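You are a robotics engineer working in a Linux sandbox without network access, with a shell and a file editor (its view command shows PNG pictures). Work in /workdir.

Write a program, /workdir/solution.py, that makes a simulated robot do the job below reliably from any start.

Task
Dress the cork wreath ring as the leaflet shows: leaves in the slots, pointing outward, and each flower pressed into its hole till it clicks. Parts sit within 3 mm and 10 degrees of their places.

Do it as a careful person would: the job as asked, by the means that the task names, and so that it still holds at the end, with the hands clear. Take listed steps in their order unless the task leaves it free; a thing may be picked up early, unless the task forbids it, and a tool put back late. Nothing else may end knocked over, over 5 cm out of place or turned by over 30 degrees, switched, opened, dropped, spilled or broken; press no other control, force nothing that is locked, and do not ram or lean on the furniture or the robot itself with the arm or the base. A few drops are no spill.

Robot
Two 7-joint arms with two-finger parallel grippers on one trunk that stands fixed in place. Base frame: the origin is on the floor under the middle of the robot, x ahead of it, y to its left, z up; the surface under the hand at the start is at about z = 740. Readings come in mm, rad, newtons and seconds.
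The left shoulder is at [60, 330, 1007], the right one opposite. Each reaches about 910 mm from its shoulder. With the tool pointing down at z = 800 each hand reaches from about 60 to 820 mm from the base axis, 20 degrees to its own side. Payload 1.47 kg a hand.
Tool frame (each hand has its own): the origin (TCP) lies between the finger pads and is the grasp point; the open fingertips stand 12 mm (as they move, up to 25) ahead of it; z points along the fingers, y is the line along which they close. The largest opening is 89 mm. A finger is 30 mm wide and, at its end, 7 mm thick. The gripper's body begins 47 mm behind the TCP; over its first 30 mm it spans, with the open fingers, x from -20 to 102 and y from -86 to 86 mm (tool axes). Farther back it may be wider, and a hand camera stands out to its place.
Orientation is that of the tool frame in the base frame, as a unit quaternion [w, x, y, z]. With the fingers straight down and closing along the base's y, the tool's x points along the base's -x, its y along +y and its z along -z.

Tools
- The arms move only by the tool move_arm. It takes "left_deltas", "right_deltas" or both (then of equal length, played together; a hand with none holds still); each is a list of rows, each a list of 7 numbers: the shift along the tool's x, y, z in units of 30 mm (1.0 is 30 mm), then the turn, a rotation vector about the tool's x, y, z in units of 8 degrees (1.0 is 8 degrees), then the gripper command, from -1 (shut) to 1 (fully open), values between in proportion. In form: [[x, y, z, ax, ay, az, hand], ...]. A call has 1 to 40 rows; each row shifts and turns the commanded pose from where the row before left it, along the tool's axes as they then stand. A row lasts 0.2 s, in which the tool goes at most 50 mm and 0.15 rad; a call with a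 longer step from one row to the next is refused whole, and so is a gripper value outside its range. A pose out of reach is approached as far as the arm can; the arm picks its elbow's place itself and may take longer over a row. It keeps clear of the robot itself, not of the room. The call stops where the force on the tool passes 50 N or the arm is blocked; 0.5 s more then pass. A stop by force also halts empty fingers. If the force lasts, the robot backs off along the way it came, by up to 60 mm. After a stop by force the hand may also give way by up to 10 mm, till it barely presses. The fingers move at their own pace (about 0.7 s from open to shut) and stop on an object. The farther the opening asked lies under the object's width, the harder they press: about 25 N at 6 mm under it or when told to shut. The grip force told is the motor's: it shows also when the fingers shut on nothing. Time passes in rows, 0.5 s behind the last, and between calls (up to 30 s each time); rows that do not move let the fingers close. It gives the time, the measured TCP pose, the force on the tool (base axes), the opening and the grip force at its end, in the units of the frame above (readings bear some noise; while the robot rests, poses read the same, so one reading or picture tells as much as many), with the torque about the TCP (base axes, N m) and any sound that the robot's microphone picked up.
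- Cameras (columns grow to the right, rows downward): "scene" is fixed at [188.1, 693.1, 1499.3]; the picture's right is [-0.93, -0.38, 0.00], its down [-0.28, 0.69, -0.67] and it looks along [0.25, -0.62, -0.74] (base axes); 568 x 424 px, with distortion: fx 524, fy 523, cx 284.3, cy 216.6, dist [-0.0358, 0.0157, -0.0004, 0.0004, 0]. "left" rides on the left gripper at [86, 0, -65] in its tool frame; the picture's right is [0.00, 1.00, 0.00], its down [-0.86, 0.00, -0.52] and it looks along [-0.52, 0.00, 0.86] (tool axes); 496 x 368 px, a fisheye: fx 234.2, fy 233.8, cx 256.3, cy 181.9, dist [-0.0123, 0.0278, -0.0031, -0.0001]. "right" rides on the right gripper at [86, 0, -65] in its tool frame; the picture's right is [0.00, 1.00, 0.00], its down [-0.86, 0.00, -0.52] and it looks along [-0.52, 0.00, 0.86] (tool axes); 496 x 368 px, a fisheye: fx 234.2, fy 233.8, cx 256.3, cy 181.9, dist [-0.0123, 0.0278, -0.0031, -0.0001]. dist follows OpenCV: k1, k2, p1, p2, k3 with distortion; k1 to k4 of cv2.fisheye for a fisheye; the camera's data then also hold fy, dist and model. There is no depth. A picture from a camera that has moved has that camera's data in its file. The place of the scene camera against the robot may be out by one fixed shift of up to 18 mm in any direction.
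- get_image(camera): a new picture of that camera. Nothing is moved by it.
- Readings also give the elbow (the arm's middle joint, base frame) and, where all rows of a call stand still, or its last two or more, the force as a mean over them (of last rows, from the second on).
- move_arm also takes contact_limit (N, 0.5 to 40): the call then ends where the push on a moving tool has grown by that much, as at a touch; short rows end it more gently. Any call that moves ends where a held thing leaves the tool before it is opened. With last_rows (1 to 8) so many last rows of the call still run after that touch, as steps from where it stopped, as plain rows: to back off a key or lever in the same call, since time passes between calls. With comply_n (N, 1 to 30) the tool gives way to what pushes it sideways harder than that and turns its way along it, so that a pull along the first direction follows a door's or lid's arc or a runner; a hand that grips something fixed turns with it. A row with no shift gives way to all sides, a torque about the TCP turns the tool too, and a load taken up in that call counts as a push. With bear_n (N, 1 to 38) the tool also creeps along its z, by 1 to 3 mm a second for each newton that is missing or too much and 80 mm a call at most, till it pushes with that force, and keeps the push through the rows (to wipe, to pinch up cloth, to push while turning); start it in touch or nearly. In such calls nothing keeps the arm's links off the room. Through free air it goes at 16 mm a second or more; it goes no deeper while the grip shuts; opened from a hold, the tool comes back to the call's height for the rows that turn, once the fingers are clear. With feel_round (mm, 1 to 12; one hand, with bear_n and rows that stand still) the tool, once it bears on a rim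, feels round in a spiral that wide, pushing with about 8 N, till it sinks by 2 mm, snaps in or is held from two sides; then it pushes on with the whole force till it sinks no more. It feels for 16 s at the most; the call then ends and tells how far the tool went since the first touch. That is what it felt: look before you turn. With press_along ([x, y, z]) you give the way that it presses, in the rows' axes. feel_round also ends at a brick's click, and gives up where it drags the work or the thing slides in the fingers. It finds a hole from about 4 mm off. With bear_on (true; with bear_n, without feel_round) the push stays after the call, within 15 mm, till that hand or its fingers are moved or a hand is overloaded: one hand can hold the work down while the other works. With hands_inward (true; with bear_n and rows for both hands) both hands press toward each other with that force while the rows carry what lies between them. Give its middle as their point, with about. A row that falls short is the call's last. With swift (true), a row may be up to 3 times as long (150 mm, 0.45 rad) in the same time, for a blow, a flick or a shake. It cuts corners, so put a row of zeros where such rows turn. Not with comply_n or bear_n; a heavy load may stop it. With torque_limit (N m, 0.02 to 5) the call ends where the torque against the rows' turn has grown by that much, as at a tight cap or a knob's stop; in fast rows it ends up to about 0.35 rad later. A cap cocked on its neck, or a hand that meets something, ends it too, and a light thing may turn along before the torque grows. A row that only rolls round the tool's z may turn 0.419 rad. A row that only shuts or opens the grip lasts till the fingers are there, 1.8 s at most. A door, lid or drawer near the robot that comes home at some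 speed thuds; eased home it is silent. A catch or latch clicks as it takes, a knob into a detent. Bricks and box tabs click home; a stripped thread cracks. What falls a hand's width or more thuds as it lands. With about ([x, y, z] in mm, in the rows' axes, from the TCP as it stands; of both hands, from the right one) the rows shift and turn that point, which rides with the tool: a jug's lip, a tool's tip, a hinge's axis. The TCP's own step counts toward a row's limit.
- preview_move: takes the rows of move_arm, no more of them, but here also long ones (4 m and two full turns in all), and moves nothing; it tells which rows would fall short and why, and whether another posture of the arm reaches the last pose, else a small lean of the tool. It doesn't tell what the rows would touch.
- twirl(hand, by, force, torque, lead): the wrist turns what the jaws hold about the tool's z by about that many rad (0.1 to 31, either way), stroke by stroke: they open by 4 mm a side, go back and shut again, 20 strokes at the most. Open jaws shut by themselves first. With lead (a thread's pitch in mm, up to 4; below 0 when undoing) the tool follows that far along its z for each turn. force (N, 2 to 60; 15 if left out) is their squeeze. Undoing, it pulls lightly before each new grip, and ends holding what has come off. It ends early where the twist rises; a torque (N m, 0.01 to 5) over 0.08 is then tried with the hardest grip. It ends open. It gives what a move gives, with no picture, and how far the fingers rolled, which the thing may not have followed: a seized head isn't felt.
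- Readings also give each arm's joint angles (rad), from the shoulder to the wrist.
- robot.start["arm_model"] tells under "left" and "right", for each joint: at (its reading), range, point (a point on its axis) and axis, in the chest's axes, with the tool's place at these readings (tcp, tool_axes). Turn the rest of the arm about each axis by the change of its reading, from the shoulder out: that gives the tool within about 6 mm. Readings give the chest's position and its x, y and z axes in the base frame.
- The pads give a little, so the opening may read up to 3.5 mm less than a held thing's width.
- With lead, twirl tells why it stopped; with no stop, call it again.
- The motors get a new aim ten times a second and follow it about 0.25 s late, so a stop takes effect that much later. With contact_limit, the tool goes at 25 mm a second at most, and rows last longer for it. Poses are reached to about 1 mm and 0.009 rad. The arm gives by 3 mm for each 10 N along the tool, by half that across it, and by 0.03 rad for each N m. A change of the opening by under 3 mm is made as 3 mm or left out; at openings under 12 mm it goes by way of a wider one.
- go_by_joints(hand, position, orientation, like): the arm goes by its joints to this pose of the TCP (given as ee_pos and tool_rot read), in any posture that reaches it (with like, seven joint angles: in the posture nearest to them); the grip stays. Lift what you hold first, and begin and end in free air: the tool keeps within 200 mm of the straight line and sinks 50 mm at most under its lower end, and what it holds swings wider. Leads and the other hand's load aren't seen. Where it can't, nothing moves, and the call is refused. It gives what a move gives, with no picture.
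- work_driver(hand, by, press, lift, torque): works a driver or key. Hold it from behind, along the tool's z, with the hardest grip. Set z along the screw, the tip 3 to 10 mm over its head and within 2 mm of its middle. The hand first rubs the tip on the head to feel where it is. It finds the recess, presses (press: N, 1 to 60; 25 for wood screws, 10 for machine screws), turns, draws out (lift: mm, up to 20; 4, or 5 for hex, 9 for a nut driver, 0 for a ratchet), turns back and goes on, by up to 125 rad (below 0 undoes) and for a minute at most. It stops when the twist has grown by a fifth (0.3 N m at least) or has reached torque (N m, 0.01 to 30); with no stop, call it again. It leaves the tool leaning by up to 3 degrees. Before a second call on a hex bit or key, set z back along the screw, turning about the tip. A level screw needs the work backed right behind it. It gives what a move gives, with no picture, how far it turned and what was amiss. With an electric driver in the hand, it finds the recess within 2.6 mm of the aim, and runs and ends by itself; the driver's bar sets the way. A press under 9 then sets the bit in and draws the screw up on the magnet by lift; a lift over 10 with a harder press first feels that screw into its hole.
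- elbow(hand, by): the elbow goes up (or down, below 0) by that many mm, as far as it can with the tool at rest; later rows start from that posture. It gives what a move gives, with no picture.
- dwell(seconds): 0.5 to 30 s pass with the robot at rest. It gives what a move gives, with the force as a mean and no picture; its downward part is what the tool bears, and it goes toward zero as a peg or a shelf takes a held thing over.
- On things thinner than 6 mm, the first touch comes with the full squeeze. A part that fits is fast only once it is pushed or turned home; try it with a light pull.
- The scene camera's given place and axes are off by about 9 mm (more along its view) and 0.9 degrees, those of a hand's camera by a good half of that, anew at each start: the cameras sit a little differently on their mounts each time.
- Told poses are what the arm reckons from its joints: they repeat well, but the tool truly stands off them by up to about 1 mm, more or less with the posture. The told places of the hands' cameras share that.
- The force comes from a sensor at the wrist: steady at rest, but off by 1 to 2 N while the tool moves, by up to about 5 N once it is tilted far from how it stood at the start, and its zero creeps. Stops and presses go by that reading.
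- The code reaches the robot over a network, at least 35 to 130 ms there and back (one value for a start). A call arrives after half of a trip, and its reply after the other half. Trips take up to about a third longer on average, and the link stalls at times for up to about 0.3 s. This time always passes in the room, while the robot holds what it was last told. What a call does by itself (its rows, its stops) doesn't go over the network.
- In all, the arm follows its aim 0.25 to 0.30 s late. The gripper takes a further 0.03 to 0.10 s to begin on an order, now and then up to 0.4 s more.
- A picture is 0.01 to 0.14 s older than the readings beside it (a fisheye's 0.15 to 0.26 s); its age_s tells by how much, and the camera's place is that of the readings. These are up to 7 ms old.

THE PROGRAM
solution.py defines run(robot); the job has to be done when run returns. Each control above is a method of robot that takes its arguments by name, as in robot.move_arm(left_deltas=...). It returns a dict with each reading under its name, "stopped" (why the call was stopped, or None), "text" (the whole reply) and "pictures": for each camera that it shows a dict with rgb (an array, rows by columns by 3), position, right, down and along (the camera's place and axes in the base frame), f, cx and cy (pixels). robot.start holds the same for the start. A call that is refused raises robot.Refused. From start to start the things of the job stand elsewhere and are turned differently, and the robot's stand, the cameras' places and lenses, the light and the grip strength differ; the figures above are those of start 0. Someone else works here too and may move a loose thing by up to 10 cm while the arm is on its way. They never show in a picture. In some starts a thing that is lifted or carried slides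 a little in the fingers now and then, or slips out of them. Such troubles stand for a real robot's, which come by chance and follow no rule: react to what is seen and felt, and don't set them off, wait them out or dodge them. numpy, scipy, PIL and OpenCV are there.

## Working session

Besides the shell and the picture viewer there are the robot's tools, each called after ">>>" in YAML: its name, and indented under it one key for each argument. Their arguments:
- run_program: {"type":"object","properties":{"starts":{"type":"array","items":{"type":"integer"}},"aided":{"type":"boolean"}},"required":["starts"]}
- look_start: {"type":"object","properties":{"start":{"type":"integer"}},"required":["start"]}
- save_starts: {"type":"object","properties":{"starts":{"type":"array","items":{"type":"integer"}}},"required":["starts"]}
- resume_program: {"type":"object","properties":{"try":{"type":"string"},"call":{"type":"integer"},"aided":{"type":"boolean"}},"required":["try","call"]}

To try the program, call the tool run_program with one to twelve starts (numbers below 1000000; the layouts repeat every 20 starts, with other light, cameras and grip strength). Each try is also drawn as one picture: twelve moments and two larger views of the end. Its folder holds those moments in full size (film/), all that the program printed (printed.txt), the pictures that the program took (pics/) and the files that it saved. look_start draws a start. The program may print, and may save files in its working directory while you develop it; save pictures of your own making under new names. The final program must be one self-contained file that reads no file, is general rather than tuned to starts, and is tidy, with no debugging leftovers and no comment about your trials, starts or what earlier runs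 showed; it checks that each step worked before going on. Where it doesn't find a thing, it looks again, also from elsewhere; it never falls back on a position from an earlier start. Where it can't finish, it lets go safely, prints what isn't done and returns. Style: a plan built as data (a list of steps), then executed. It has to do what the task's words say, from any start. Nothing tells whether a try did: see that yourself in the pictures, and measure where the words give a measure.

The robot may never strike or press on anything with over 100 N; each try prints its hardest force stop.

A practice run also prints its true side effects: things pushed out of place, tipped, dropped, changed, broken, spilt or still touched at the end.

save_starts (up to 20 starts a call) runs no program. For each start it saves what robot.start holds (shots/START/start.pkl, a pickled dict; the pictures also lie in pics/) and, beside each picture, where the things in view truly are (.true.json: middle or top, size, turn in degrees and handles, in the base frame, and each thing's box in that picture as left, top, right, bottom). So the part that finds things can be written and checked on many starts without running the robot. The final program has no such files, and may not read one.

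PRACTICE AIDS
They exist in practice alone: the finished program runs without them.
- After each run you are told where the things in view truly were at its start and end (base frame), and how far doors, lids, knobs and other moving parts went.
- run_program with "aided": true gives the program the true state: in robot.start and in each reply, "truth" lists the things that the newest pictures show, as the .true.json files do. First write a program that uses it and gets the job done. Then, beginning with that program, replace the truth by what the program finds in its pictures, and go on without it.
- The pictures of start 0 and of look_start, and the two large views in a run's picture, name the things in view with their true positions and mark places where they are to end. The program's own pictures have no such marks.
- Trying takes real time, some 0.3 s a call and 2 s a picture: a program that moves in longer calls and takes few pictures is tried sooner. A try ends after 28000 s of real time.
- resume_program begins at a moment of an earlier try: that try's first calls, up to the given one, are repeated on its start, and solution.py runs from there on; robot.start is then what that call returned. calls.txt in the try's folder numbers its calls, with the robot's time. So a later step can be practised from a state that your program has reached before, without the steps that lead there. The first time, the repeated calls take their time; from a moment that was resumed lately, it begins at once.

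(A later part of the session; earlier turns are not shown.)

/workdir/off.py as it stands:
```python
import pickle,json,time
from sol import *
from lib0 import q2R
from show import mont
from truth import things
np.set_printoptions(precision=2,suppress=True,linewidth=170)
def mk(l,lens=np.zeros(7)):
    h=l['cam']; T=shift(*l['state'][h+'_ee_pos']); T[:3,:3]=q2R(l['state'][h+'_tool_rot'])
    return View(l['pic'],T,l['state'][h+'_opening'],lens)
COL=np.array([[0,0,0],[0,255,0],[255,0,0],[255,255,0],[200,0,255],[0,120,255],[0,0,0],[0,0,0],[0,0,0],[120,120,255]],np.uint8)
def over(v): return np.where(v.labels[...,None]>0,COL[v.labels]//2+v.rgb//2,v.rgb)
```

```bash
cd /workdir; cat src/a_base.py src/e_site.py
```

```text
"""Dress the cork wreath: leaves into its slots, then roses, poppies and dahlias into its holes.

Lengths are in mm and angles in degrees; a pose is a 4 x 4 matrix in the base frame.
"""
import re
from collections import namedtuple
from dataclasses import dataclass
from functools import lru_cache
from itertools import chain, cycle, product

import cv2
import numpy as np
from numpy.linalg import inv, norm
from scipy.optimize import least_squares
from scipy.spatial.transform import Rotation

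# ---------------------------------------------------------------- the things

TABLE, BOARD_TOP, RING_TOP = 740.0, 758.0, 764.0
BOARD_HALVES = ((124.0, 111.5), (111.0, 111.0))
RING_INNER, RING_OUTER, HOLE_RADIUS, SLOT_RADIUS = 67.0, 128.0, 96.3, 114.4

# Places on the ring: radius, and angle anticlockwise from the bow.
PLACES = {f'slot {k + 1}': (SLOT_RADIUS, 54 + 36 * k) for k in range(8)}
PLACES.update({f'hole {k}': (HOLE_RADIUS, 36 * k) for k in range(1, 10)})

# The leaflet: its steps in order, and where each kind of part goes.
LEAFLET = (('leaf', [f'slot {k}' for k in range(1, 9)]),
           ('rose', ['hole 1', 'hole 5', 'hole 9']),
           ('poppy', ['hole 2', 'hole 4', 'hole 7']),
           ('dahlia', ['hole 3', 'hole 6', 'hole 8']))


class Trouble(Exception):
    """A step did not work out."""


# ---------------------------------------------------------------- geometry

def shift(x=0.0, y=0.0, z=0.0):
    pose = np.eye(4)
    pose[:3, 3] = x, y, z
    return pose


def turn(x=0.0, y=0.0, z=0.0):
    """The pose that turns by a rotation vector."""
    pose = np.eye(4)
    pose[:3, :3] = cv2.Rodrigues(np.radians([x, y, z]))[0]
    return pose


def nudge(six):
    return shift(*six[:3]) @ turn(*six[3:6])


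def rotation_vector(pose):
    return np.degrees(Rotation.from_matrix(pose[:3, :3]).as_rotvec())


def place(pose, points):
    return np.asarray(points, float) @ pose[:3, :3].T + pose[:3, 3]


def heading(vector):
    return np.degrees(np.arctan2(vector[1], vector[0]))


def tilt(pose):
    return np.degrees(np.arccos(np.clip(pose[2, 2], -1, 1)))


def wrap(angle):
    return (angle + 180) % 360 - 180


def compass(angles):
    angles = np.radians(angles)
    return np.stack([np.cos(angles), np.sin(angles)], -1)


def tool_pose(point, yaw, pitch=0.0):
    """Fingers down, the camera facing yaw; a positive pitch raises the camera."""
    return shift(*point) @ turn(z=yaw) @ turn(y=180 + pitch)


def tool_angles(pose):
    """A tool's turn, split into a lean (about x and y) and the yaw that its camera faces before that."""
    axis = np.cross((0, 0, -1), pose[:3, 2])
    lean = axis * (180 - tilt(pose)) / (norm(axis) + 1e-12)
    return np.array([*lean[:2], heading(-(turn(*-lean) @ pose)[:, 0])])


def box(xs, ys, zs, step=1000.0):
    """A lattice of points that fills a box."""
    axes = [np.linspace(a, b, 2 + int(abs(b - a) / step)) for a, b in (xs, ys, zs)]
    return np.array(list(product(*axes)))


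def lathe(*profile):
    """Points on a body of revolution, from (radius, height) pairs."""
    circle = compass(np.arange(0, 360, 20))
    return np.vstack([np.c_[r * circle, np.full(len(circle), z)] for r, z in profile])


def blade(*sections):
    """Points on a stretch of blade, from (x, half width, height) triples."""
    return np.array([p for x, w, z in sections for p in ((x, 0, z - w / 10), (x, w, z), (x, -w, z))])


# A part's origin lies where it meets the ring, z up; a leaf points along its x.
# pieces: convex pieces of its outline; size: its radius round its middle; peg: the tip that
# goes into the ring; hold: the point that the fingers take; width: their opening then.
Shape = namedtuple('Shape', 'pieces middle size peg hold width')


def flower(*head):
    stalk = [lathe((5.5, 0), (9, 6)), lathe((1, -14), (2, -12.5), (2, 0))]
    return Shape([lathe(*head)] + stalk, (0, 0, 21), 24, (0, 0, -14), (0, 0, 23), 44)


SHAPES = {
    'leaf': Shape([lathe((6.9, -0.6), (6.9, 10.8), (4, 14.7)), box((0, 13.5), (-3, 3), (-0.6, 3.4)),
                   blade((6, 4, 4.1), (13, 10, 6.7), (21, 13.5, 8.6), (29, 14.4, 9.6)),
                   blade((29, 14.4, 9.6), (38, 13.3, 9.5), (48, 8.9, 7.6), (57.6, 0.5, 3.8))],
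                  (25, 0, 8), 34, (0, 0, -13), (0, 0, 8), 14),
    'rose': flower((10, 6.8), (16.3, 8.6), (20.1, 12.4), (22.2, 17.8), (23.6, 29.8), (14.6, 34)),
    'poppy': flower((11, 7), (17.2, 8.7), (21.2, 14), (22.8, 23), (24, 32), (20, 35)),
    'dahlia': flower((10, 6.6), (21.1, 10.2), (22, 20.4), (19.4, 26.9), (13.9, 33.7), (7.6, 37.5)),
}


def fingertip(opening):
    """How far the fingertips stand ahead of the TCP."""
    return np.interp(opening, (0, 13, 30, 46, 55, 70, 89), (24.6, 25.5, 25.1, 23.6, 22.3, 19, 12.7))


def finger_pieces(opening, step=1000.0):
    tip, half = fingertip(opening), opening / 2
    one = [box((-15.5, 15.5), (half, half + 7), (tip - 10, tip), step),
           box((-15.5, 15.5), (half, half + 13.5), (tip - 41, tip - 10), step),
           np.vstack([box((-15, 15), (half - 2, half + 21), (tip - 52, tip - 38), 2 * step),
                      box((-15, 15), (half + 10, half + 52), (-60, tip - 67), 2 * step)])]
    return one + [piece * (1, -1, 1) for piece in one]


HAND_BODY = np.vstack([box((-27, 27), (-55, 55), (-90, -47), 14), box((-58, -30), (-17, 17), (-122, -80), 14),
                       box((60, 112), (-15, 15), (-100, -50), 14), box((-50, 50), (-55, 55), (-300, -130), 40)])


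# ---------------------------------------------------------------- what stands on the table

def blueness(view):
    r, g, b = cv2.split(blur(view.colours(), 1.5))
    return np.clip(np.log((b + 0.03) / (np.sqrt(r * g) + 0.03)), -1, 1)


def tall_things(views, ring):
    """A height map of the table with the cloths, the leaflet that leans back, and the wall."""
    tint, (ahead, aside) = share(views, blueness, TABLE + 10), np.moveaxis(GRID - ring[:2, 3], -1, 0)
    cloth = grow(shrink((tint > 0.5) & (ahead > -120) | (tint < -0.25) & (aside > 400), 14), 17)
    paper = grow(shrink((tint > 0.22) & (ahead > RING_OUTER) & (abs(aside) < 400), 3), 3)
    leaflet = np.maximum.accumulate(shrink(grow(paper, 16), 16))
    behind = elbow_room(grow(shrink(leaflet, 20), 22))
    wall = ((tint > 0.08)[abs(ahead[:, 0]) < 150].mean(0) > 0.75) & (aside[0] < -550)
    wall = grow(np.maximum.accumulate(wall[::-1])[None, ::-1], 12)
    return TABLE + np.maximum(np.maximum(60 * cloth, 3 * behind), 600 * wall)


def spot_parts(views, kind):
    """The rough places of the parts of a kind."""
    level, radius = (762, 9) if kind == 'leaf' else (774, 17)
    seen = share(views, lambda view: shrink(grow(view.labels == LABELS[kind], 3), 3), level)
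    kernel = disc(radius / CELL).astype(np.float32)
    solid = cv2.filter2D(seen, -1, kernel / kernel.sum())
    crowded = cv2.blur(seen, (45, 45)) > 0.6
    return [np.r_[at, level] for at in peaks(solid * ~crowded + 0.1 * blur(seen, 4), 0.42, 40, 16)]


def on_board(board, margin=0.0):
    local = (GRID - board.pose[:2, 3]) @ board.pose[:2, :2]
    return (abs(local) < np.array(board.half) + margin).all(-1)


def near(point, radius):
    return norm(GRID - point[:2], axis=-1) < radius


def elbow_room(free):
    """For each cell, how far it is to the nearest one that is not free."""
    return CELL * cv2.distanceTransform(free.astype(np.uint8), cv2.DIST_L2, 5)


class Ground:
    """Heights to keep the hand above, once with a narrow margin and once with a wide one."""

    def __init__(self, heights):
        self.narrow, self.wide = (cv2.dilate(heights.astype(np.float32), disc(cells)) for cells in (1, 3))

    def cost(self, points):
        """None if one of the points would strike, else how near they come to it, from 0 to 1."""
        at = cell(points)
        if (points[:, 2] - self.narrow[at]).min() < 1.2:
            return None
        return float(np.clip(1 - (points[:, 2] - self.wide[at]).min() / 3, 0, 1))


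@lru_cache(maxsize=None)
def hand_points(*openings):
    return np.vstack([HAND_BODY] + [piece for opening in openings for piece in finger_pieces(opening, 5)])


# ---------------------------------------------------------------- grasps

# tool: where the hand goes; held: the part's pose in the hand then; opening: before it shuts on width.
Grasp = namedtuple('Grasp', 'cost tool held opening width')

# The hand against a leaf that it holds by the bud, ready for the ring.
BUD_GRASP = tool_pose(SHAPES['leaf'].hold, 0) @ shift(8, 0, -20)
SHOVE = shift(y=35)


def levelled(part):
    """The part's pose with its y level, so that level fingers can take it; one for each way they may face."""
    pose, middle = part.pose, SHAPES[part.kind].hold
    if part.kind == 'leaf':
        turns = [turn(z=heading(pose[:, 0])) @ turn(y=-np.degrees(np.arcsin(pose[2, 0])))]
    elif not 10 < tilt(pose) < 170:
        turns = [turn(z=yaw) @ turn(y=tilt(pose)) for yaw in range(0, 360, 15)]
    else:
        turns = [turn(z=heading(pose[:, 2])) @ turn(y=tilt(pose))]
    return [shift(*place(pose, middle)) @ way @ inv(shift(*middle)) for way in turns]


def face_up(leaf):
    return tilt(leaf.pose) < 45 and abs(leaf.pose[2, 1]) < 0.45


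def best_grasp(arm, ground, options):
    """The cheapest of the options that the arm reaches without striking anything, or None."""
    best = None
    for option in sorted((o._replace(cost=o.cost + arm.strain(o.tool)) for o in options), key=lambda o: o.cost):
        if best is not None and best.cost <= option.cost:
            break
        if arm.works_at(option.tool):
            crowding = ground.cost(place(option.tool, hand_points(option.opening, option.width)))
            if crowding is not None and (best is None or option.cost + 3 * crowding < best.cost):
                best = option._replace(cost=option.cost + 3 * crowding)
    return best


def placing_grasps(part):
    """The grasps from which a part can go straight into the ring, its peg in sight of the hand's camera."""
    shape, leaf = SHAPES[part.kind], part.kind == 'leaf'
    if not (face_up(part) if leaf else tilt(part.pose) < 70):
        return
    leans, sideways, depths, openings = ((0, 7, -7, 14, -12), (-8, -4), (20, 22, 24), (28, 22)) if leaf else \
                                        ((-18, -22), (-2, -6, -10), (17, 20, 23, 26), (62, 55))
    for lean, x, z, opening in product(leans, sideways, depths, openings):
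        in_part = tool_pose(shape.hold, 0, lean) @ shift(-x, 0, -z)
        if place(in_part, finger_pieces(shape.width)[0])[:, 2].min() > 1.5:
            cost = abs(lean - leans[0]) / 8 + abs(x - sideways[0]) / 8 + abs(z - depths[0]) / 4
            for pose in levelled(part):
                yield Grasp(cost + (opening != openings[0]), pose @ in_part, inv(in_part), opening, shape.width)


def passing_grasps(leaf):
    """The grasps by a leaf's tab or blade that leave its bud free for the other hand."""
    for yaw, pitch, x, opening in product((0, 180), (0, 10, -10), (0, -6, 6), (20, 14)):
        in_part = turn(z=yaw) @ turn(y=pitch) @ shift(x)
        in_part = shift(z=-2.5 - place(in_part, finger_pieces(3)[0])[:, 2].max()) @ in_part
        if (leaf.pose @ in_part)[2, 2] < -0.7:
            yield Grasp(abs(pitch) / 10 + abs(x) / 6 + (opening < 20), leaf.pose @ in_part, inv(in_part), opening, 3)
    for side, yaw, pitch, opening in product((90, -90), (0, 180), (35, 25, 45), (24, 16)):
        in_part = shift(34, 0, 11) @ turn(x=side) @ turn(y=-pitch) @ turn(z=yaw) @ shift(z=-21)
        if (leaf.pose @ in_part)[2, 2] < -0.55:
            yield Grasp(abs(pitch - 35) / 10 + (opening < 24), leaf.pose @ in_part, inv(in_part), opening, 3)


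def carrying_grasps(part):
    """Any grasps by a flower's head or a leaf's bud that serve to lay it down elsewhere."""
    shape, leaf = SHAPES[part.kind], part.kind == 'leaf'
    if leaf and not face_up(part):
        return
    pose = levelled(part)[0]
    yaws, rolls, depths, openings = ((0, 180), [0], (20, 23, 24.5), (28, 20)) if leaf else \
                                    (range(0, 360, 20), (0, 15, -15), (15, 20, 25), (62, 54))
    # A flower that stands on its head is taken aslant, so that it can be laid on its side.
    pitches = (0, 15, -15, 30) if tilt(pose) < 150 else (-30, 45, 35)
    for yaw, roll, pitch in product(yaws, rolls, pitches):
        hand = tool_pose(place(pose, shape.hold), heading(pose[:, 1]) - 90 + yaw, pitch) @ turn(x=roll)
        askew = abs(hand[:3, 1] @ pose[:3, 2])
        spun = pose if leaf else pose @ turn(z=heading((inv(pose) @ hand)[:, 1]) - 90)  # a flower is round
        sideways = ((8, 4) if yaw else (-8, -4)) if leaf else (0, -8, 8)  # clear of a leaf's blade
        for x, z, opening in product(sideways, depths, openings) if askew < 0.55 else ():
            tool = hand @ shift(-x, 0, -z)
            cost = 12 * askew + (abs(pitch) + abs(roll)) / 15 + abs(x - sideways[0]) / 8 + abs(z - depths[0]) / 5
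            yield Grasp(cost + (opening != openings[0]), tool, inv(tool) @ spun, opening, shape.width)


def shoves(part, ground, toward):
    """Where the shut fingertips can start to push a part along the tool's y, and so into free room."""
    body = place(part.pose, np.vstack(SHAPES[part.kind].pieces))
    level = body[:, 2].max() - (7 if part.kind == 'leaf' else 20)
    room, top = elbow_room(ground.narrow < body[:, 2].min() + 3), body[body[:, 2] > level, :2]
    for way in WAYS[::5]:
        behind = top.mean(0) - (14 - ((top - top.mean(0)) @ way).min()) * way
        tool = tool_pose((*behind, level + fingertip(0)), heading(way) - 90)
        after = body[:, :2] + 25 * way
        if ground.cost(place(tool @ SHOVE, hand_points(0))) is not None:
            cost = norm(after.mean(0) - toward) / 30 - min(room[cell(after)].min(), 25) / 4
            yield Grasp(cost, tool, None, 0, 0)


def ring_facings(kind):
    """How a part may be turned on its place: a flower such that the fingers stand across the ring."""
    return [np.eye(4)] if kind == 'leaf' else [turn(z=100), turn(z=-100)]
```

```bash
cd /workdir; cat src/f_job.py
```

```text
# ---------------------------------------------------------------- the table as it is known

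# Where a hand looks from in one survey and in the next: ahead and aside of the ring, twist and pitch.
OUTLOOKS = (((-30, 110, 50, 25), (10, 360, 0, 20), (-30, 400, -130, 20), (10, 170, -110, 20)),
            ((-60, 60, 90, 20), (-40, 300, 120, 20), (30, 420, -50, 20), (-20, 200, -90, 20), (20, 30, -120, 20)))


@dataclass(eq=False)
class Loose:
    """A part that has been spotted. After one snag any grasp will do, after two the far arm tries."""
    kind: str
    middle: np.ndarray
    snags: int = 0


class Site:
    """Both arms, and what they have seen of the table."""

    def __init__(self, robot):
        self.arms, self.busy = [Arm(robot, side) for side in ('left', 'right')], None
        self.ring, self.boards, self.tall, self.overview = None, [], np.full(GRID.shape[:2], TABLE), []
        self.loose, self.missed, self.filled, self.outlooks = [], [], {}, cycle(OUTLOOKS)

    def use(self, arm):
        """Give the middle of the table to this arm."""
        if self.busy not in (None, arm):
            self.busy.park(0 if self.ring is None else self.ring[1, 3])
        self.busy = arm
        return arm

    def other(self, arm):
        return self.arms[arm is self.arms[0]]

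    def seek_ring(self, arm):
        """Look for the ring from above: where it was last, then elsewhere."""
        points = [(470, 0), (560, 100), (560, -80), (400, 120), (400, -100)]
        for point, twist in product(points if self.ring is None else [self.ring[:2, 3]] + points, (100, 260)):
            view = arm.look_from(arm.hovering((*point, 1000), twist, 15))
            ring = find_ring([view])
            if ring is not None:
                ring = match_leaves(view, ring, [name for name, kind in self.filled.items() if kind == 'leaf'])
                self.ring = match_marks(dark_marks(view, ring), ring, 12)[0]
                note('ring', self.ring[:2, 3], heading(self.ring[:, 0]))
                return
        raise Trouble('the ring is not to be found')

    def calibrate(self, arm):
        """Find how the hand's camera truly sits, from the ring's holes seen from several sides."""
        arm.lens = np.zeros(7)
        self.seek_ring(self.use(arm))
        views = [arm.look_from(arm.hovering((*self.ring[:2, 3], z), twist, pitch)) for z, twist, pitch in
                 ((870, 50, 0), (930, 115, 18), (880, 180, -10), (900, 245, 18), (870, 310, 0))]
        ring, lens = self.ring, arm.lens
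        for gate in (30, 8):
            sightings = []
            for view in views:
                view.adjust(lens)
                pairs = match_marks(dark_marks(view, ring), ring, gate)[1]
                if len(pairs) > 5:
                    sightings.append((view, list(pairs), view.pixels(list(pairs.values()))))
            if len(sightings) < 4:
                raise Trouble(f'the {arm.side} camera saw too little of the ring')
            lens, ring, error = calibrate(sightings, ring)
        note('calib', arm.side, lens, error, [len(s[1]) for s in sightings], ring[:2, 3], heading(ring[:, 0]))
        if error > 0.3:
            raise Trouble(f'the views of the {arm.side} camera do not agree')
        arm.lens, self.ring = lens, ring

    def look_for_loose(self, arm, pose):
        """A view in which the parts that sit in the ring do not count."""
        view = arm.look_from(pose)
        for name, kind in self.filled.items():
            view.ignore(seat(self.ring, name), SHAPES[kind].pieces)
        return view

    def survey(self):
        """Look over the whole table for the boards, the parts and whatever is in the way."""
        views, (x, y), outlooks = [], self.ring[:2, 3], next(self.outlooks)
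        for arm in sorted(self.arms, key=lambda arm: arm is not self.busy):
            self.use(arm)
            for ahead, aside, twist, pitch in outlooks:
                point = (np.clip(x, 440, 560) + ahead, np.clip(y, -80, 100) + arm.sign * aside, 1060)
                views.append(self.look_for_loose(arm, arm.hovering(point, 180 + arm.sign * twist, pitch)))
        self.overview = self.overview or views
        self.boards, self.tall = find_boards(views), tall_things(self.overview + views, self.ring)
        self.loose = [Loose(kind, middle) for kind in SHAPES for middle in spot_parts(views, kind)]
        for arm in self.arms:
            arm.ground = Ground(self.tall)
        note('loose', [(s.kind[0], s.middle[:2].round(), s.snags) for s in self.loose])

    def heights(self, loose, with_ring=True):
        """A height map of the table with these loose parts on it."""
        heights = self.tall.copy()

        def stand(area, top):
            heights[area] = np.maximum(heights[area], top)

        for board in self.boards:
            stand(on_board(board), BOARD_TOP)
        if with_ring:
            stand(near(self.ring[:, 3], RING_OUTER + 1) & ~near(self.ring[:, 3], RING_INNER - 1), RING_TOP)
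            for name, kind in self.filled.items():
                for x, radius, top in ((0, 8, 16), (20, 14, 14), (42, 14, 14)) if kind == 'leaf' else [(0, 24, 38)]:
                    stand(near(place(seat(self.ring, name), (x, 0, 0)), radius), RING_TOP + top)
        for spot in loose:
            radius, top = (34, 778) if spot.kind == 'leaf' else (25, 797)
            stand(near(spot.middle, radius), top)
        return heights

    def surroundings(self, part, views):
        """The ground round a part, as close views show it."""
        middle, pieces = place(part.pose, SHAPES[part.kind].middle), SHAPES[part.kind].pieces
        flowers = [Loose(kind, at) for kind in SHAPES if kind != 'leaf' for at in spot_parts(views, kind)]
        flowers = [spot for spot in flowers if 25 < norm((spot.middle - middle)[:2]) < 110]
        heights = self.heights(flowers + [spot for spot in self.loose if norm((spot.middle - middle)[:2]) > 100])

        def other_leaves(view):
            return (view.labels == LABELS['leaf']) & ~grow(view.draw(part.pose, pieces), 5)

        leaves = grow(shrink(share(views, other_leaves, 763) > 0.55, 1), 2) & near(middle, 110)
        heights[leaves] = np.maximum(heights[leaves], 778)
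        return Ground(heights)

    def examine(self, arm, spot):
        """Look at a part from three sides. Gives the part, or None, and the views."""
        arm.asked = 89
        now = 180 + arm.sign * np.degrees(arm.joints[6])
        twists, bearing = sorted(range(60, 301, 30), key=lambda twist: abs(twist - now)), arm.bearing(spot.middle)
        for spacing, lean, twist in product((1.0, 0.7, 0.4), (0, 14, -14, 28, -28), twists):
            centre = spot.middle[:2] + 1.8 * lean * compass(bearing)
            points = place(shift(*centre, LOOK_HEIGHT) @ turn(z=bearing + twist),
                           spacing * np.array([(60, 100, 0), (-30, 0, 0), (60, -100, 0)]))
            poses = [shift(*point) @ turn(*lean * compass(bearing + 90)) @ tool_pose((0, 0, 0), bearing + twist)
                     for point in points]
            if all(arm.reaches(pose) and arm.ground.cost(place(pose, hand_points(89))) == 0 for pose in poses):
                views = [self.look_for_loose(self.use(arm), pose) for pose in poses]
                part = locate(spot.kind, views, spot.middle)
                return (part if part and part.quality > 0.7 else None), views
        return None, []

    def sight(self, view, name):
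        """A place on the ring as a close view shows it, or None if the view does not bear it out."""
        ring, pairs = match_marks(dark_marks(view, self.ring), self.ring, 12)
        index = list(PLACES).index(name)
        if name.startswith('slot'):
            pairs.pop(index, None)
            found = len(pairs) > 3 and sum(norm(MARKS[k] - MARKS[index]) < 100 for k in pairs) > 1
        else:
            seated = [place(seat(ring, other), (30, 0, 9)) for other, kind in self.filled.items() if kind == 'leaf']
            labels = view.labels_at(np.reshape(seated, (-1, 3)))
            found = index in pairs and (labels == PLAIN).sum() <= (labels == LABELS['leaf']).sum()
        if not found:
            return None
        self.ring = ring
        weights = (10 + norm(MARKS[list(pairs)] - MARKS[index], axis=1)) ** -4.0
        return shift(*np.average(list(pairs.values()) - place(ring, MARKS[list(pairs)]), 0, weights)) @ seat(ring, name)

    def inspect(self):
        """See that every part is still in its place; a place without its part counts as open again."""
        arm = self.use(self.busy)
        arm.asked = 89
        self.seek_ring(arm)
        views = [arm.look(), arm.look_from(arm.hovering((*self.ring[:2, 3], 1000), 200, 15))]
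        for name, kind in list(self.filled.items()):
            patch = box((22, 44), (-6, 6), (9, 9), 3) if kind == 'leaf' else box((-15, 15), (-15, 15), (26, 26), 5)
            labels = np.concatenate([view.labels_at(place(seat(self.ring, name), patch)) for view in views])
            if (labels == LABELS[kind]).sum() <= (labels == PLAIN).sum() / (1 if kind == 'leaf' else 3):
                note('MISSING', name)
                del self.filled[name]
```

```bash
cd /workdir; cat src/g_job.py
```

```text
# ---------------------------------------------------------------- the handling

# Where the peg is set down on one try after another, from where the place is seen.
DITHER = ((0, 0), (0.5, 0), (0, 0), (-0.8, 0), (0.8, 0), (0, 0.7), (0, -0.7), (1.7, 0), (-1.7, 0),
          (0, 1.3), (0, -1.3))

# The turns in which a part may be laid down, the handiest first.
LEAF_LAYINGS = [turn(y=18), turn(y=8) @ turn(x=180), turn(x=90), turn(x=-90)]
FLOWER_LAYINGS = [turn(y=side * angle) for angle in (54, 70, 88, 104, 120, 150, 180) for side in (1, -1)]


class Job(Site):
    def get_ready(self):
        for arm in self.arms:
            arm.park(50)

    def put(self, kind, name):
        """Bring a part of this kind into its place, unless there is one."""
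        if name not in self.filled:
            self.insert(self.fetch(kind, name), name)

    def recover(self):
        """Free both hands and look anew."""
        self.let_go()
        self.seek_ring(self.use(self.busy or self.arms[0]))
        if all(arm.lens.any() for arm in self.arms):
            self.survey()

    def let_go(self):
        for arm in sorted(self.arms, key=lambda arm: arm is not self.busy):
            if arm.grips():
                self.lay_down(self.use(arm))
            arm.load = None
            arm.rise(LOOK_HEIGHT)
            arm.set_fingers(89)

    def stand_clear(self):
        self.let_go()
        for arm in self.arms:
            arm.park(0 if self.ring is None else self.ring[1, 3])

    # -- taking a part

    def fetch(self, kind, name):
        """Take a loose part of this kind, ready for its place. Gives the arm that holds it."""
        for _ in range(24):
            spots = [spot for spot in self.loose if spot.kind == kind and spot.snags < 3]
            if not spots:
                break
            spot = min(spots, key=self.rank)
            arm = self.arms[int(spot.middle[1] < self.ring[1, 3]) ^ (spot.snags == 2)]
            part, views = self.examine(arm, spot)
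            if part is None:
                note('none', spot.middle, len(views))
                spot.snags = max(2, spot.snags + 1)
                continue
            spot.middle, ground = place(part.pose, SHAPES[kind].middle), self.surroundings(part, views)
            grasp, taker = best_grasp(arm, ground, placing_grasps(part)), arm
            note('part', kind, part.pose[:3, 3], tilt(part.pose), part.pose[2, 1], heading(part.pose[:, 0 if kind == 'leaf' else 2]), part.quality, grasp and (grasp.cost, tool_angles(grasp.tool)))
            if grasp is None:
                spot.snags += 1
                if spot.snags == 1 and min(spots, key=self.rank) is not spot:
                    continue
                grasp, taker = best_grasp(arm, ground, carrying_grasps(part)), None
            if grasp is None and kind == 'leaf':
                grasp, taker = best_grasp(arm, ground, passing_grasps(part)), self.other(arm)
            if grasp is None:
                note('NO GRASP')
                self.shove(arm, spot, best_grasp(arm, ground, shoves(part, ground, self.ring[:2, 3])))
                continue
            held = grasp.held if taker is arm else inv(BUD_GRASP)
            if taker and not self.facings(taker, kind, held, seat(self.ring, name)):
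                self.drag_ring(taker, kind, held, name)
                spot.snags = max(0, spot.snags - 1)
                continue
            self.grip(arm, part, grasp)
            self.loose.remove(spot)
            if taker is None:
                self.lay_down(arm)
                continue
            if taker is not arm:
                self.pass_over(arm, taker)
            return taker
        raise Trouble(f'no {kind} could be taken')

    def rank(self, spot):
        """Parts on the ring come first, then those on the boards; awkward ones and specks on a cloth come last."""
        on_ring = norm((spot.middle - self.ring[:3, 3])[:2]) < RING_OUTER + 30
        in_rack = any(on_board(board, -20)[cell(spot.middle)] for board in self.boards)
        return spot.snags - 1.5 * on_ring - 0.2 * in_rack + 3 * (self.tall[cell(spot.middle)] > TABLE)

    def shove(self, arm, spot, push):
        """Push a part that is hemmed in, if there is a way to."""
        if push is not None:
            arm.set_fingers(0)
            arm.travel(shift(z=35) @ push.tool)
            arm.lower(push.tool)
            arm.feel(push.tool @ SHOVE, 6, 2)
            note('shoved', push.tool[:3, 3], arm.pose[:3, 3], arm.force)
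            spot.middle, spot.snags = spot.middle + 0.7 * (arm.pose - push.tool)[:3, 3], 1
            arm.rise(LOOK_HEIGHT)

    def grip(self, arm, part, grasp):
        """Take a part, after a last look. One that was found in the same place twice is taken in any case."""
        arm.set_fingers(grasp.opening)
        view = arm.look_from(shift(z=35) @ grasp.tool)
        middle = place(part.pose, SHAPES[part.kind].middle)
        there = quality(part.kind, part.pose, [Outline(view, part.kind, middle)]) > 0.6
        note('still', quality(part.kind, part.pose, [Outline(view, part.kind, middle)]), tool_angles(grasp.tool), grasp.cost)
        if not there and all(norm(middle - other) > 4 for other in self.missed):
            self.missed.append(middle)
            raise Trouble(f'the {part.kind} is no longer where it was')
        arm.lower(grasp.tool)
        arm.set_fingers(grasp.width - 7)
        off = (inv(arm.pose) @ grasp.tool)[:3, 3]
        note('grip', arm.opening, arm.force, off)
        if not arm.holds(grasp.width):
            arm.set_fingers(grasp.opening)
            raise Trouble(f'the fingers did not shut on the {part.kind} as they should')
        arm.load = part.kind, shift(off[0], 0, off[2]) @ grasp.held
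        arm.lift(22, 8)
        if not arm.holds(grasp.width):
            raise Trouble(f'the {part.kind} slipped out')

    def pass_over(self, giver, taker):
        """Hand a leaf over above the table, so that the taker gets it by the bud."""
        kind, held = giver.load
        axes = np.array([held[2, :3], BUD_GRASP[:3, 2], BUD_GRASP[:3, 0]])
        half = np.arccos(np.clip(axes[0] @ axes[1], -1, 1)) / 2
        wanted = [(0, -arm.sign * np.sin(half), -np.cos(half)) for arm in (giver, taker)] + [(0, 0, 1)]
        leaf = shift(np.clip(self.ring[0, 3], 430, 530), self.ring[1, 3] / 2, PARK_HEIGHT - 20)
        leaf[:3, :3] = Rotation.align_vectors(wanted, axes, [1, 1, half > 1.2])[0].as_matrix()
        width = giver.opening
        giver.rise(CARRY_HEIGHT)
        giver.glide(leaf @ inv(held))
        giver.move(leaf @ inv(held))
        leaf, taker.asked = giver.pose @ held, 32
        try:
            taker.travel(leaf @ BUD_GRASP @ shift(z=-110))
            taker.move(leaf @ BUD_GRASP @ shift(z=-30))
            note('pass', giver.joints, taker.joints, giver.opening, taker.look() and '')
            if not giver.holds(width):
                raise Trouble('the leaf slipped out')
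            taker.feel(leaf @ BUD_GRASP, 3, 2)
            taker.set_fingers(SHAPES[kind].width - 7)
            off = (inv(taker.pose) @ leaf @ BUD_GRASP)[:3, 3]
            note('passed', off, taker.opening, taker.force, giver.force, taker.look() and '')
            if not taker.holds(SHAPES[kind].width):
                taker.set_fingers(32)
                raise Trouble('the other hand did not get the leaf')
            giver.set_fingers(20)
            giver.load, taker.load = None, (kind, shift(off[0], 0, off[2]) @ inv(BUD_GRASP))
        finally:
            empty, self.busy = (taker, giver) if giver.load else (giver, taker)
            if norm(empty.aim[:3, 3] - leaf[:3, 3]) < 100:
                empty.move(empty.aim @ shift(z=-110))
            empty.park(self.ring[1, 3])
            self.busy.glide(self.busy.hovering((*leaf[:2, 3], PARK_HEIGHT - 50), self.busy.twist(self.busy.aim)))

    def lay_down(self, arm):
        """Lay the held part on a board, or else inside the ring, if possible so that it is easy to take again."""
        kind, held = arm.load
        shape, width, heights = SHAPES[kind], round(arm.opening), self.heights(self.loose)
        ground, room = Ground(heights), elbow_room(heights == BOARD_TOP)
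        handy = np.minimum(room, 50) - abs(norm(GRID - arm.shoulder[:2], axis=-1) - 440) / 20
        patches = [(*at, BOARD_TOP) for at in peaks(handy * (room > 28), 0, 45, 8)]
        pose = next(chain(*(self.layings(arm, ground, places, width)
                            for places in (patches, [(*self.ring[:2, 3], TABLE)]))), None)
        if pose is None:
            raise Trouble(f'there is no room to lay the {kind} down')
        arm.travel(shift(z=25) @ pose @ inv(held))
        for limit in (2, 4):
            if (arm.pose @ held)[2, 3] > pose[2, 3] + 4:
                arm.feel(shift(z=-8) @ pose @ inv(held), limit, 1.5)
        note('laid', place(pose, shape.middle), tilt(pose), heading(pose[:, 2]), (arm.pose @ held)[2, 3] - pose[2, 3])
        for opening in (max(13, width + 2), width + 14):
            arm.set_fingers(opening)
        arm.load = None
        self.loose.insert(0, Loose(kind, place(pose, shape.middle)))
        arm.move(arm.aim @ shift(z=-35), 12)

    def layings(self, arm, ground, patches, width):
        """Poses in which the arm can lay its part on one of the patches, the best first."""
        kind, held = arm.load
        shape, rests = SHAPES[kind], LEAF_LAYINGS if kind == 'leaf' else FLOWER_LAYINGS
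        for choosy, rest, patch in product((True, False), rests, patches):
            if tilt(rest @ inv(held)) < 125:
                continue
            rest = rest @ inv(shift(*shape.middle))
            rest = shift(z=-place(rest, np.vstack([*shape.pieces, shape.peg]))[:, 2].min()) @ rest
            options = []
            for yaw in range(0, 360, 30):
                pose = shift(*patch) @ turn(z=yaw) @ rest
                laying = best_grasp(arm, ground, [Grasp(0, pose @ inv(held), held, width + 14, width)])
                taking = best_grasp(arm, ground, placing_grasps(Part(kind, pose, 1))) if choosy and laying else laying
                if taking:
                    options.append((laying.cost + taking.cost, yaw, pose))
            if options:
                yield min(options)[2]

    # -- the ring

    def facings(self, arm, kind, held, target):
        """The turns on a place in which the arm reaches it, the easiest first."""
        tools = [(target @ facing @ inv(held), facing) for facing in ring_facings(kind)]
        return [facing for tool, facing in sorted(tools, key=lambda pair: arm.strain(pair[0])) if arm.works_at(tool)]

    def drag_ring(self, arm, kind, held, name):
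        """Hook a hand into the ring and draw it as little as will bring the places within reach."""
        heights, centre = self.heights(self.loose, with_ring=False), self.ring[:2, 3]
        limits = [(room, min(least, room[cell(centre)] - 2)) for room, least in
                  ((elbow_room(heights == TABLE), RING_OUTER + 6), (elbow_room(heights <= BOARD_TOP), RING_OUTER + 46))]
        front = min([board.pose[0, 3] for board in self.boards], default=centre[0]) - 80
        spare = 15 * compass(arm.bearing(centre))

        def serves(move, names):
            path, ring = cell(centre + np.linspace(0, 1, 8)[:, None] * move), shift(*(move + spare)) @ self.ring
            return (centre[0] + move[0] > front and all(room[path].min() >= least for room, least in limits)
                    and all(self.facings(arm, kind, held, seat(ring, other)) for other in names))

        moves = sorted(box((-160, 60), (-140, 140), (0, 0), 9.9)[::2, :2], key=norm)
        wanted = [[other for other in PLACES if other[:4] == name[:4] and other not in self.filled], [name]]
        move = next((move for names in wanted for move in moves if serves(move, names)), None)
        if move is None:
            raise Trouble(f'{name} cannot be brought within reach')
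        way = np.r_[compass(heading(move)), 0]
        hooks = [tool_pose((*centre, TABLE + 32) + 30 * way, heading(move) + side) for side in (90, -90)]
        hook = min(hooks, key=self.use(arm).strain)
        arm.travel(shift(z=LOOK_HEIGHT - hook[2, 3]) @ hook)
        arm.set_fingers(0)
        try:
            arm.lower(hook)
            arm.feel(shift(*(norm(move) + 22) * way) @ hook, 12, 5)
            note('drag', move, arm.pose[:2, 3] - hook[:2, 3], arm.force)
            arm.move(shift(*-20 * way) @ arm.aim)
        finally:
            arm.rise(LOOK_HEIGHT)
        arm.asked = 89
        self.seek_ring(arm)

    # -- putting a part in

    def line_up(self, arm, name):
        """Hover beside a place and see it and the held part together. Gives the pose that the part is to have."""
        for back, high, lost in ((0, 0, False), (5, 6, False), (0, 0, True), (5, 6, False), (10, 14, False)):
            if lost:
                self.seek_ring(arm)
            kind, held = arm.load
            facings = self.facings(arm, kind, held, seat(self.ring, name))
            if not facings:
                raise Trouble(f'{name} is out of reach')
            hover = shift((-15 if kind == 'leaf' else 4) + back, 0, high + 11 - SHAPES[kind].peg[2])
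            goal = seat(self.ring, name) @ facings[0] @ hover @ inv(held)
            if norm(goal[:3, 3] - arm.aim[:3, 3]) > 35:
                arm.travel(shift(z=30) @ goal)
            arm.lower(goal)
            if not arm.holds(SHAPES[kind].width):
                raise Trouble(f'the {kind} slipped out')
            view = arm.look()
            target, pose = self.sight(view, name), measure_held(view, kind, view.tool @ held)
            if pose is not None:
                arm.load = kind, inv(view.tool) @ pose
                change = inv(held) @ arm.load[1]
                note('held', place(change, SHAPES[kind].peg) - SHAPES[kind].peg, rotation_vector(change))
            if target is not None and pose is not None:
                return target @ facings[0]
            note('UNSEEN', target is None, pose is None)
        raise Trouble(f'{name} and the {arm.load[0]} could not be lined up')

    def insert(self, arm, name):
        kind = arm.load[0]
        shape, depth = SHAPES[kind], -SHAPES[kind].peg[2]

        def height():
            return (arm.pose @ arm.load[1] @ (*shape.peg, 1))[2] - RING_TOP

        def push(limit, most):
            """Gives how far the part sank."""
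            before = height()
            arm.feel(shift(z=-min(most, before + depth + 3)) @ arm.aim, limit, 0.8)
            note('  push', limit, place(inv(target) @ arm.pose @ arm.load[1], shape.peg), arm.force, arm.clicked)
            return before - height()

        arm.clicked = False
        for attempt, dither in enumerate(DITHER):
            target = self.line_up(arm, name)
            note('try', name, attempt)
            arm.move(target @ shift(*dither, depth + height()) @ inv(arm.load[1]))
            push(3, 32)
            while -8 < height() < 1.5 and push(6, 8) > 0.5:
                pass
            if height() <= -8:
                break
            # The peg stands on the ring's top, which shows how low it hangs in the hand.
            if attempt == 1 or not -4 < height() < 0:
                arm.load = kind, inv(arm.pose) @ shift(z=-height()) @ arm.pose @ arm.load[1]
            arm.lift(11 - height())
        else:
            raise Trouble(f'the {kind} does not go into {name}')
        for limit in (5, 8) if kind == 'leaf' else (8, 13, 20):
            if not (height() < 1 - depth if kind == 'leaf' else arm.clicked):
                push(limit, 7)
        arm.set_fingers(shape.width + 12)
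        arm.load = None
        arm.lift(50)
        if kind == 'leaf':
            self.check_leaf(arm.look(), name, target)
        elif not arm.clicked:
            self.press_home(arm, target)
        self.filled[name] = kind

    def press_home(self, arm, target):
        """Press on a flower with the shut fingertips till it clicks."""
        over = tool_pose(place(target, (0, 0, 80)), tool_angles(arm.aim)[2])
        arm.move(shift(z=25) @ over)
        arm.set_fingers(0)
        arm.move(over)
        for limit in (12, 22, 34):
            if not arm.clicked:
                arm.feel(shift(z=-27) @ over, limit, 1)
                note('  home', limit, arm.pose[2, 3], arm.force, arm.clicked)
        arm.move(shift(z=25) @ over)
        arm.set_fingers(89)
        if not arm.clicked:
            raise Trouble('the flower did not click')

    def check_leaf(self, view, name, target):
        """See that a leaf sits in its slot and points outward."""
        seen = self.sight(view, name)
        target = target if seen is None else seen
        outlines = [Outline(view, 'leaf', place(target, SHAPES['leaf'].middle))]
        pose = fit_pose('leaf', target, outlines, np.array([9, 9, 0.02, 0.02, 0.02, 9]))
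        error = inv(target) @ pose
        note('check', error[:3, 3], rotation_vector(error), quality('leaf', pose, outlines))
        if norm(error[:3, 3]) > 3.5 or norm(rotation_vector(error)) > 9 or quality('leaf', pose, outlines) < 0.6:
            raise Trouble(f'the leaf does not sit in {name}')


# ---------------------------------------------------------------- the plan

Step = namedtuple('Step', 'action arguments', defaults=[()])
TRIES = 6


def opening_steps(job):
    return [Step(job.get_ready), *(Step(job.calibrate, (arm,)) for arm in job.arms), Step(job.survey)]


def dressing_steps(job):
    """The leaflet's steps. After each the wreath is inspected, and whatever is missing is put in again."""
    steps, puts = [], []
    for kind, names in LEAFLET:
        # Awkward leaves come last and by the right hand, so the places nearest to it are kept for them.
        names = sorted(names, key=lambda name: -norm(seat(job.ring, name)[:3, 3] - job.arms[1].shoulder))
        new = [Step(job.put, (kind, name)) for name in names]
        puts += new
        steps += new + [Step(job.inspect)] + puts
    return steps


def execute(job, step):
    """Do a step, looking anew after each trouble. Tells whether it worked."""
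    for attempt in range(TRIES):
        try:
            if attempt or any(arm.load for arm in job.arms):
                job.recover()
            step.action(*step.arguments)
            return True
        except Exception as trouble:  # a refused call or a failed fit also ends only this attempt
            note('TROUBLE', step.action.__name__, trouble, '' if isinstance(trouble, Trouble) else open('exc.txt', 'a').write(__import__('traceback').format_exc()))
            print(f'{step.action.__name__}: {trouble}')
    return False


def run(robot):
    job = Job(robot)
    if all(execute(job, step) for step in opening_steps(job)):
        given_up = []
        for step in dressing_steps(job):
            if step not in given_up and not execute(job, step):
                given_up.append(step)
    execute(job, Step(job.stand_clear))
    missing = [f'{kind} in {name}' for kind, names in LEAFLET for name in names if name not in job.filled]
    print('Not done: ' + ', '.join(missing) if missing else 'The wreath is dressed.')
```

```bash
cd /workdir; cat lv.py; cat t51.py; grep -n "" runs/027_start103/log.txt | sed -n 60,130p | cut -c1-260
```

```text
from off import *
import glob
def LV(run,n,lens=None):
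    p,t,o,l=pickle.load(open(f'{glob.glob("runs/"+run+"*")[0]}/views/{n}.pkl','rb')); return View(p,t,o,l if lens is None else lens)
if __name__=='__main__':
    import sys
    run=sys.argv[1]; idx=eval(sys.argv[2]); cols=int(sys.argv[3]); sc=float(sys.argv[4]); crop=eval(sys.argv[5]) if len(sys.argv)>5 else None
    ims=[]
    for i in idx:
        im=LV(run,i).rgb
        if crop: im=im[crop[1]:crop[3],crop[0]:crop[2]]
        im=cv2.resize(im,None,fx=sc,fy=sc,interpolation=cv2.INTER_CUBIC); cv2.putText(im,str(i),(4,16),0,.55,(255,255,0),1); ims.append(im)
    mont(ims,'v/m.png',cols)
from lv import *
import sol,sys,collections
rng=np.random.default_rng(1)
for run,sh,ring in (('023_start75',15,(536,-79)),('023_start60',0,(405,-29)),('022_start71',11,(454,134))):
    st=pickle.load(open(f'shots/{sh}/start.pkl','rb'))
    class R: start=st
    J=Job(R)
    vs=[LV(run,n) for n in range(12,20)]
    J.ring=shift(*ring,764); J.boards=find_boards(vs); J.tall=tall_things(vs,J.ring)
    allloose=[Loose(kind, middle) for kind in SHAPES if kind!='leaf' for middle in spot_parts(vs, kind)]
    for a in J.arms: a.ground=Ground(J.tall)
    for trial in range(14):
        J.loose=list(allloose[:int(rng.integers(0,8))])
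        while True:
            p=np.r_[rng.uniform(280,680),rng.uniform(-520,300)]
            H=J.heights(J.loose)
            if H[near(p,30)].max()==H[near(p,30)].min()<=758: break
        t=[180,88][trial%2]; z=H[cell(p)]+{180:36,88:22}[t]
        pose=shift(*p,z)@turn(z=rng.uniform(0,360))@turn(y=t); out=[]
        for k in range(5):
            part=Part('rose',pose,1); arm=J.arms[int(pose[1,3]<ring[1])]; g=Ground(J.heights(J.loose))
            if best_grasp(arm,g,placing_grasps(part)): out.append('OK'); break
            gr=best_grasp(arm,g,carrying_grasps(part))
            if gr is None: out.append('NOGRASP'); break
            arm.load='rose',gr.held
            heights=J.heights(J.loose); ground, room = Ground(heights), elbow_room(heights == BOARD_TOP)
            handy = np.minimum(room, 50) - abs(norm(GRID - arm.shoulder[:2], axis=-1) - 440) / 20
            patches = [(*at, BOARD_TOP) for at in peaks(handy * (room > 28), 0, 45, 8)]
            t0=time.time()
            lay = next(chain(*(J.layings(arm, ground, places, 44) for places in (patches, [(*J.ring[:2, 3], TABLE)]))), None)
            if lay is None: out.append('NOROOM'); break
            tl=tilt(lay); out.append(f'{180-tilt(gr.tool):.0f}>{tl:.0f}({time.time()-t0:.0f}s)')
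            tl=54 if tl<80 else 88 if tl<121 else 180
            pose=shift(*lay[:2,3],758+{54:9,88:22,180:36}[tl])@turn(z=heading(lay[:,2]))@turn(y=tl)
        print(run,p.round(),t,out)
60:452s p56 check [1.6 0.4 0.0] [0.0 -0.0 -0.1] 1.00
61:466s p59 part leaf [596.6 306.3 753.7] 0.93 -0.01 154.14 1.00 (1.81 [0.4 0.7 154.1])
62:472s p60 still 0.99 [0.4 0.7 154.1] 1.81
63:476s p60 grip 13.90 [0.1 0.4 -0.1] [-0.4 -0.1 -0.0]
64:492s p61 held [-1.9 -0.3 0.1] [0.0 -1.0 0.5]
65:492s p61 try slot 8 0
66:498s p61   push 3 [0.1 -0.7 -1.8] [-0.2 0.0 -0.4] False
67:501s p61   push 6 [-0.1 -0.1 -8.9] [0.3 0.6 -0.1] False
68:503s p61   push 5 [-0.2 0.1 -12.2] [0.7 0.2 -0.2] False
69:506s p62 check [1.3 -0.2 0.0] [-0.0 -0.0 0.1] 1.00
70:519s p65 part leaf [312.5 350.3 753.8] 18.14 -0.01 -127.59 0.99 None
71:519s p65 NO GRASP
72:535s p65 shoved [328.5 357.7 786.6] [299.0 340.7 786.5] [0.6 0.5 0.0]
73:546s p68 part leaf [299.0 362.0 746.7] 90.19 0.97 -122.82 0.91 None
74:546s p68 NO GRASP
75:560s p70 REFUSED it found no way there; nothing moved [157.7 295.8 870.0] [13.3 -4.3 -108.0] [280.2 350.2 870.3] (1.25 0.77 0.01 1.28 -0.01 0.84 0.01) (1.42 0.49 0.00 1.75 -0.07 0.67 0.21)
76:563s p70 SHORT [157.7 295.8 870.0] [13.3 -4.3 -108.0] [216.9 322.5 869.9] (1.33 0.61 0.02 1.56 -0.04 0.73 0.11) (1.42 0.49 0.00 1.75 -0.07 0.67 0.21)
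77:563s p70 TROUBLE put the right arm fell short 
78:569s p71 ring [453.8 -19.0] -65.75
79:609s p81 board [455.0 292.5] 0.00 0.79
80:609s p81 board [455.0 -347.5] 0.00 0.76
81:609s p81 loose ((l [280.0 340.0] 0) (r [310.0 -492.0] 0) (r [310.0 -320.0] 0) (r [380.0 -275.0] 0) (p [532.0 -428.0] 0) (p [455.0 -428.0] 0) (p [582.0 -365.0] 0) (p [628.0 525.0] 0) (p [690.0 555.0] 0) (d [402.0 -505.0] 0) (d [455.0 -275.0] 0) (d [318.0 -40
82:622s p84 part leaf [298.9 362.4 746.5] 90.20 0.97 -122.57 0.92 None
83:622s p84 NO GRASP
84:631s p87 part leaf [298.9 362.3 746.7] 90.04 0.97 -122.56 0.92 None
85:631s p87 NO GRASP
86:645s p89 REFUSED it found no way there; nothing moved [157.7 295.9 870.0] [13.3 -4.3 -107.9] [280.8 350.5 870.7] (1.25 0.77 0.01 1.27 -0.01 0.85 0.01) (1.43 0.49 0.00 1.75 -0.07 0.67 0.21)
87:649s p89 SHORT [157.7 295.9 870.0] [13.3 -4.3 -107.9] [217.6 322.0 870.3] (1.33 0.61 0.01 1.56 -0.04 0.74 0.11) (1.43 0.49 0.00 1.75 -0.07 0.67 0.21)
88:649s p89 TROUBLE put the right arm fell short 
89:654s p90 ring [453.9 -19.3] -65.68
90:690s p98 board [455.0 292.5] 0.00 0.81
91:690s p98 board [455.0 -347.5] 0.00 0.75
92:690s p98 loose ((l [298.0 360.0] 0) (r [310.0 -492.0] 0) (r [308.0 -320.0] 0) (r [378.0 -275.0] 0) (p [532.0 -428.0] 0) (p [455.0 -428.0] 0) (p [582.0 -362.0] 0) (p [630.0 530.0] 0) (p [692.0 558.0] 0) (d [402.0 -505.0] 0) (d [455.0 -272.0] 0) (d [320.0 -40
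93:702s p101 part leaf [298.5 362.5 746.0] 90.14 0.97 -122.48 0.92 None
94:702s p101 NO GRASP
95:712s p104 part leaf [298.9 362.2 746.9] 89.92 0.97 -122.70 0.93 None
96:712s p104 NO GRASP
97:725s p106 REFUSED it found no way there; nothing moved [157.7 295.9 870.0] [13.3 -4.3 -107.9] [280.3 350.8 869.6] (1.25 0.77 0.02 1.28 -0.01 0.85 0.01) (1.43 0.49 0.00 1.75 -0.07 0.67 0.21)
98:728s p106 SHORT [157.7 295.9 870.0] [13.3 -4.3 -107.9] [218.0 322.4 869.8] (1.32 0.61 0.02 1.55 -0.04 0.73 0.11) (1.43 0.49 0.00 1.75 -0.07 0.67 0.21)
99:728s p106 TROUBLE put the right arm fell short 
100:734s p107 ring [453.8 -19.2] -65.70
101:776s p117 board [455.0 292.5] 0.00 0.80
102:776s p117 board [455.0 -347.5] 0.00 0.76
103:776s p117 loose ((l [280.0 338.0] 0) (r [310.0 -492.0] 0) (r [310.0 -318.0] 0) (r [378.0 -275.0] 0) (p [532.0 -428.0] 0) (p [452.0 -428.0] 0) (p [582.0 -365.0] 0) (p [628.0 528.0] 0) (p [688.0 552.0] 0) (d [402.0 -505.0] 0) (d [455.0 -275.0] 0) (d [318.0 -
104:790s p120 part leaf [298.7 362.2 746.9] 90.45 0.97 -122.53 0.92 None
105:790s p120 NO GRASP
106:799s p123 part leaf [298.7 362.3 746.5] 89.74 0.97 -122.65 0.92 None
107:799s p123 NO GRASP
108:813s p125 REFUSED it found no way there; nothing moved [157.5 296.0 870.0] [13.3 -4.3 -107.9] [280.3 351.0 870.3] (1.25 0.78 0.01 1.27 -0.01 0.85 0.00) (1.43 0.49 0.00 1.75 -0.07 0.67 0.21)
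109:816s p125 SHORT [157.5 296.0 870.0] [13.3 -4.3 -107.9] [218.2 322.7 870.0] (1.33 0.61 0.01 1.55 -0.04 0.74 0.10) (1.43 0.49 0.00 1.75 -0.07 0.67 0.21)
110:816s p125 TROUBLE put the right arm fell short 
111:822s p126 ring [453.8 -19.0] -65.65
112:858s p134 board [455.0 292.5] 0.00 0.80
113:858s p134 board [455.0 -347.5] 0.00 0.75
114:858s p134 loose ((l [298.0 360.0] 0) (r [310.0 -492.0] 0) (r [308.0 -320.0] 0) (r [378.0 -275.0] 0) (p [455.0 -428.0] 0) (p [532.0 -428.0] 0) (p [582.0 -362.0] 0) (p [628.0 530.0] 0) (p [690.0 555.0] 0) (d [400.0 -508.0] 0) (d [455.0 -272.0] 0) (d [320.0 -
115:869s p137 part leaf [298.6 362.6 746.2] 90.26 0.97 -122.31 0.92 None
116:869s p137 NO GRASP
117:879s p140 part leaf [298.8 362.2 747.0] 89.85 0.97 -122.70 0.92 None
118:879s p140 NO GRASP
119:891s p142 REFUSED it found no way there; nothing moved [157.6 295.9 870.0] [13.3 -4.3 -107.9] [280.6 350.4 870.0] (1.25 0.77 0.01 1.28 -0.01 0.84 0.01) (1.43 0.49 0.00 1.75 -0.07 0.67 0.21)
120:894s p142 SHORT [157.6 295.9 870.0] [13.3 -4.3 -107.9] [217.0 322.4 870.1] (1.33 0.60 0.01 1.56 -0.04 0.73 0.11) (1.43 0.49 0.00 1.75 -0.07 0.67 0.21)
121:894s p142 TROUBLE put the right arm fell short 
122:899s p143 ring [453.8 -19.1] -65.72
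123:944s p153 board [455.0 292.5] 0.00 0.79
124:944s p153 board [455.0 -347.5] 0.00 0.76
125:944s p153 loose ((l [280.0 338.0] 0) (r [310.0 -492.0] 0) (r [310.0 -320.0] 0) (r [380.0 -275.0] 0) (p [530.0 -425.0] 0) (p [452.0 -428.0] 0) (p [582.0 -365.0] 0) (p [628.0 525.0] 0) (p [688.0 552.0] 0) (d [402.0 -505.0] 0) (d [455.0 -275.0] 0) (d [318.0 -
126:957s p156 part leaf [298.8 362.2 746.4] 88.78 0.97 -122.19 0.91 None
127:957s p156 NO GRASP
128:966s p159 part leaf [298.9 362.3 746.8] 89.38 0.97 -122.56 0.93 None
129:966s p159 NO GRASP
130:976s p160 REFUSED it found no way there; nothing moved [280.6 350.8 870.0] [13.3 -4.3 -107.9] [347.9 234.2 869.9] (1.09 0.48 0.01 1.75 0.06 0.66 -0.21) (1.26 0.77 0.00 1.27 -0.00 0.85 -0.00)
```

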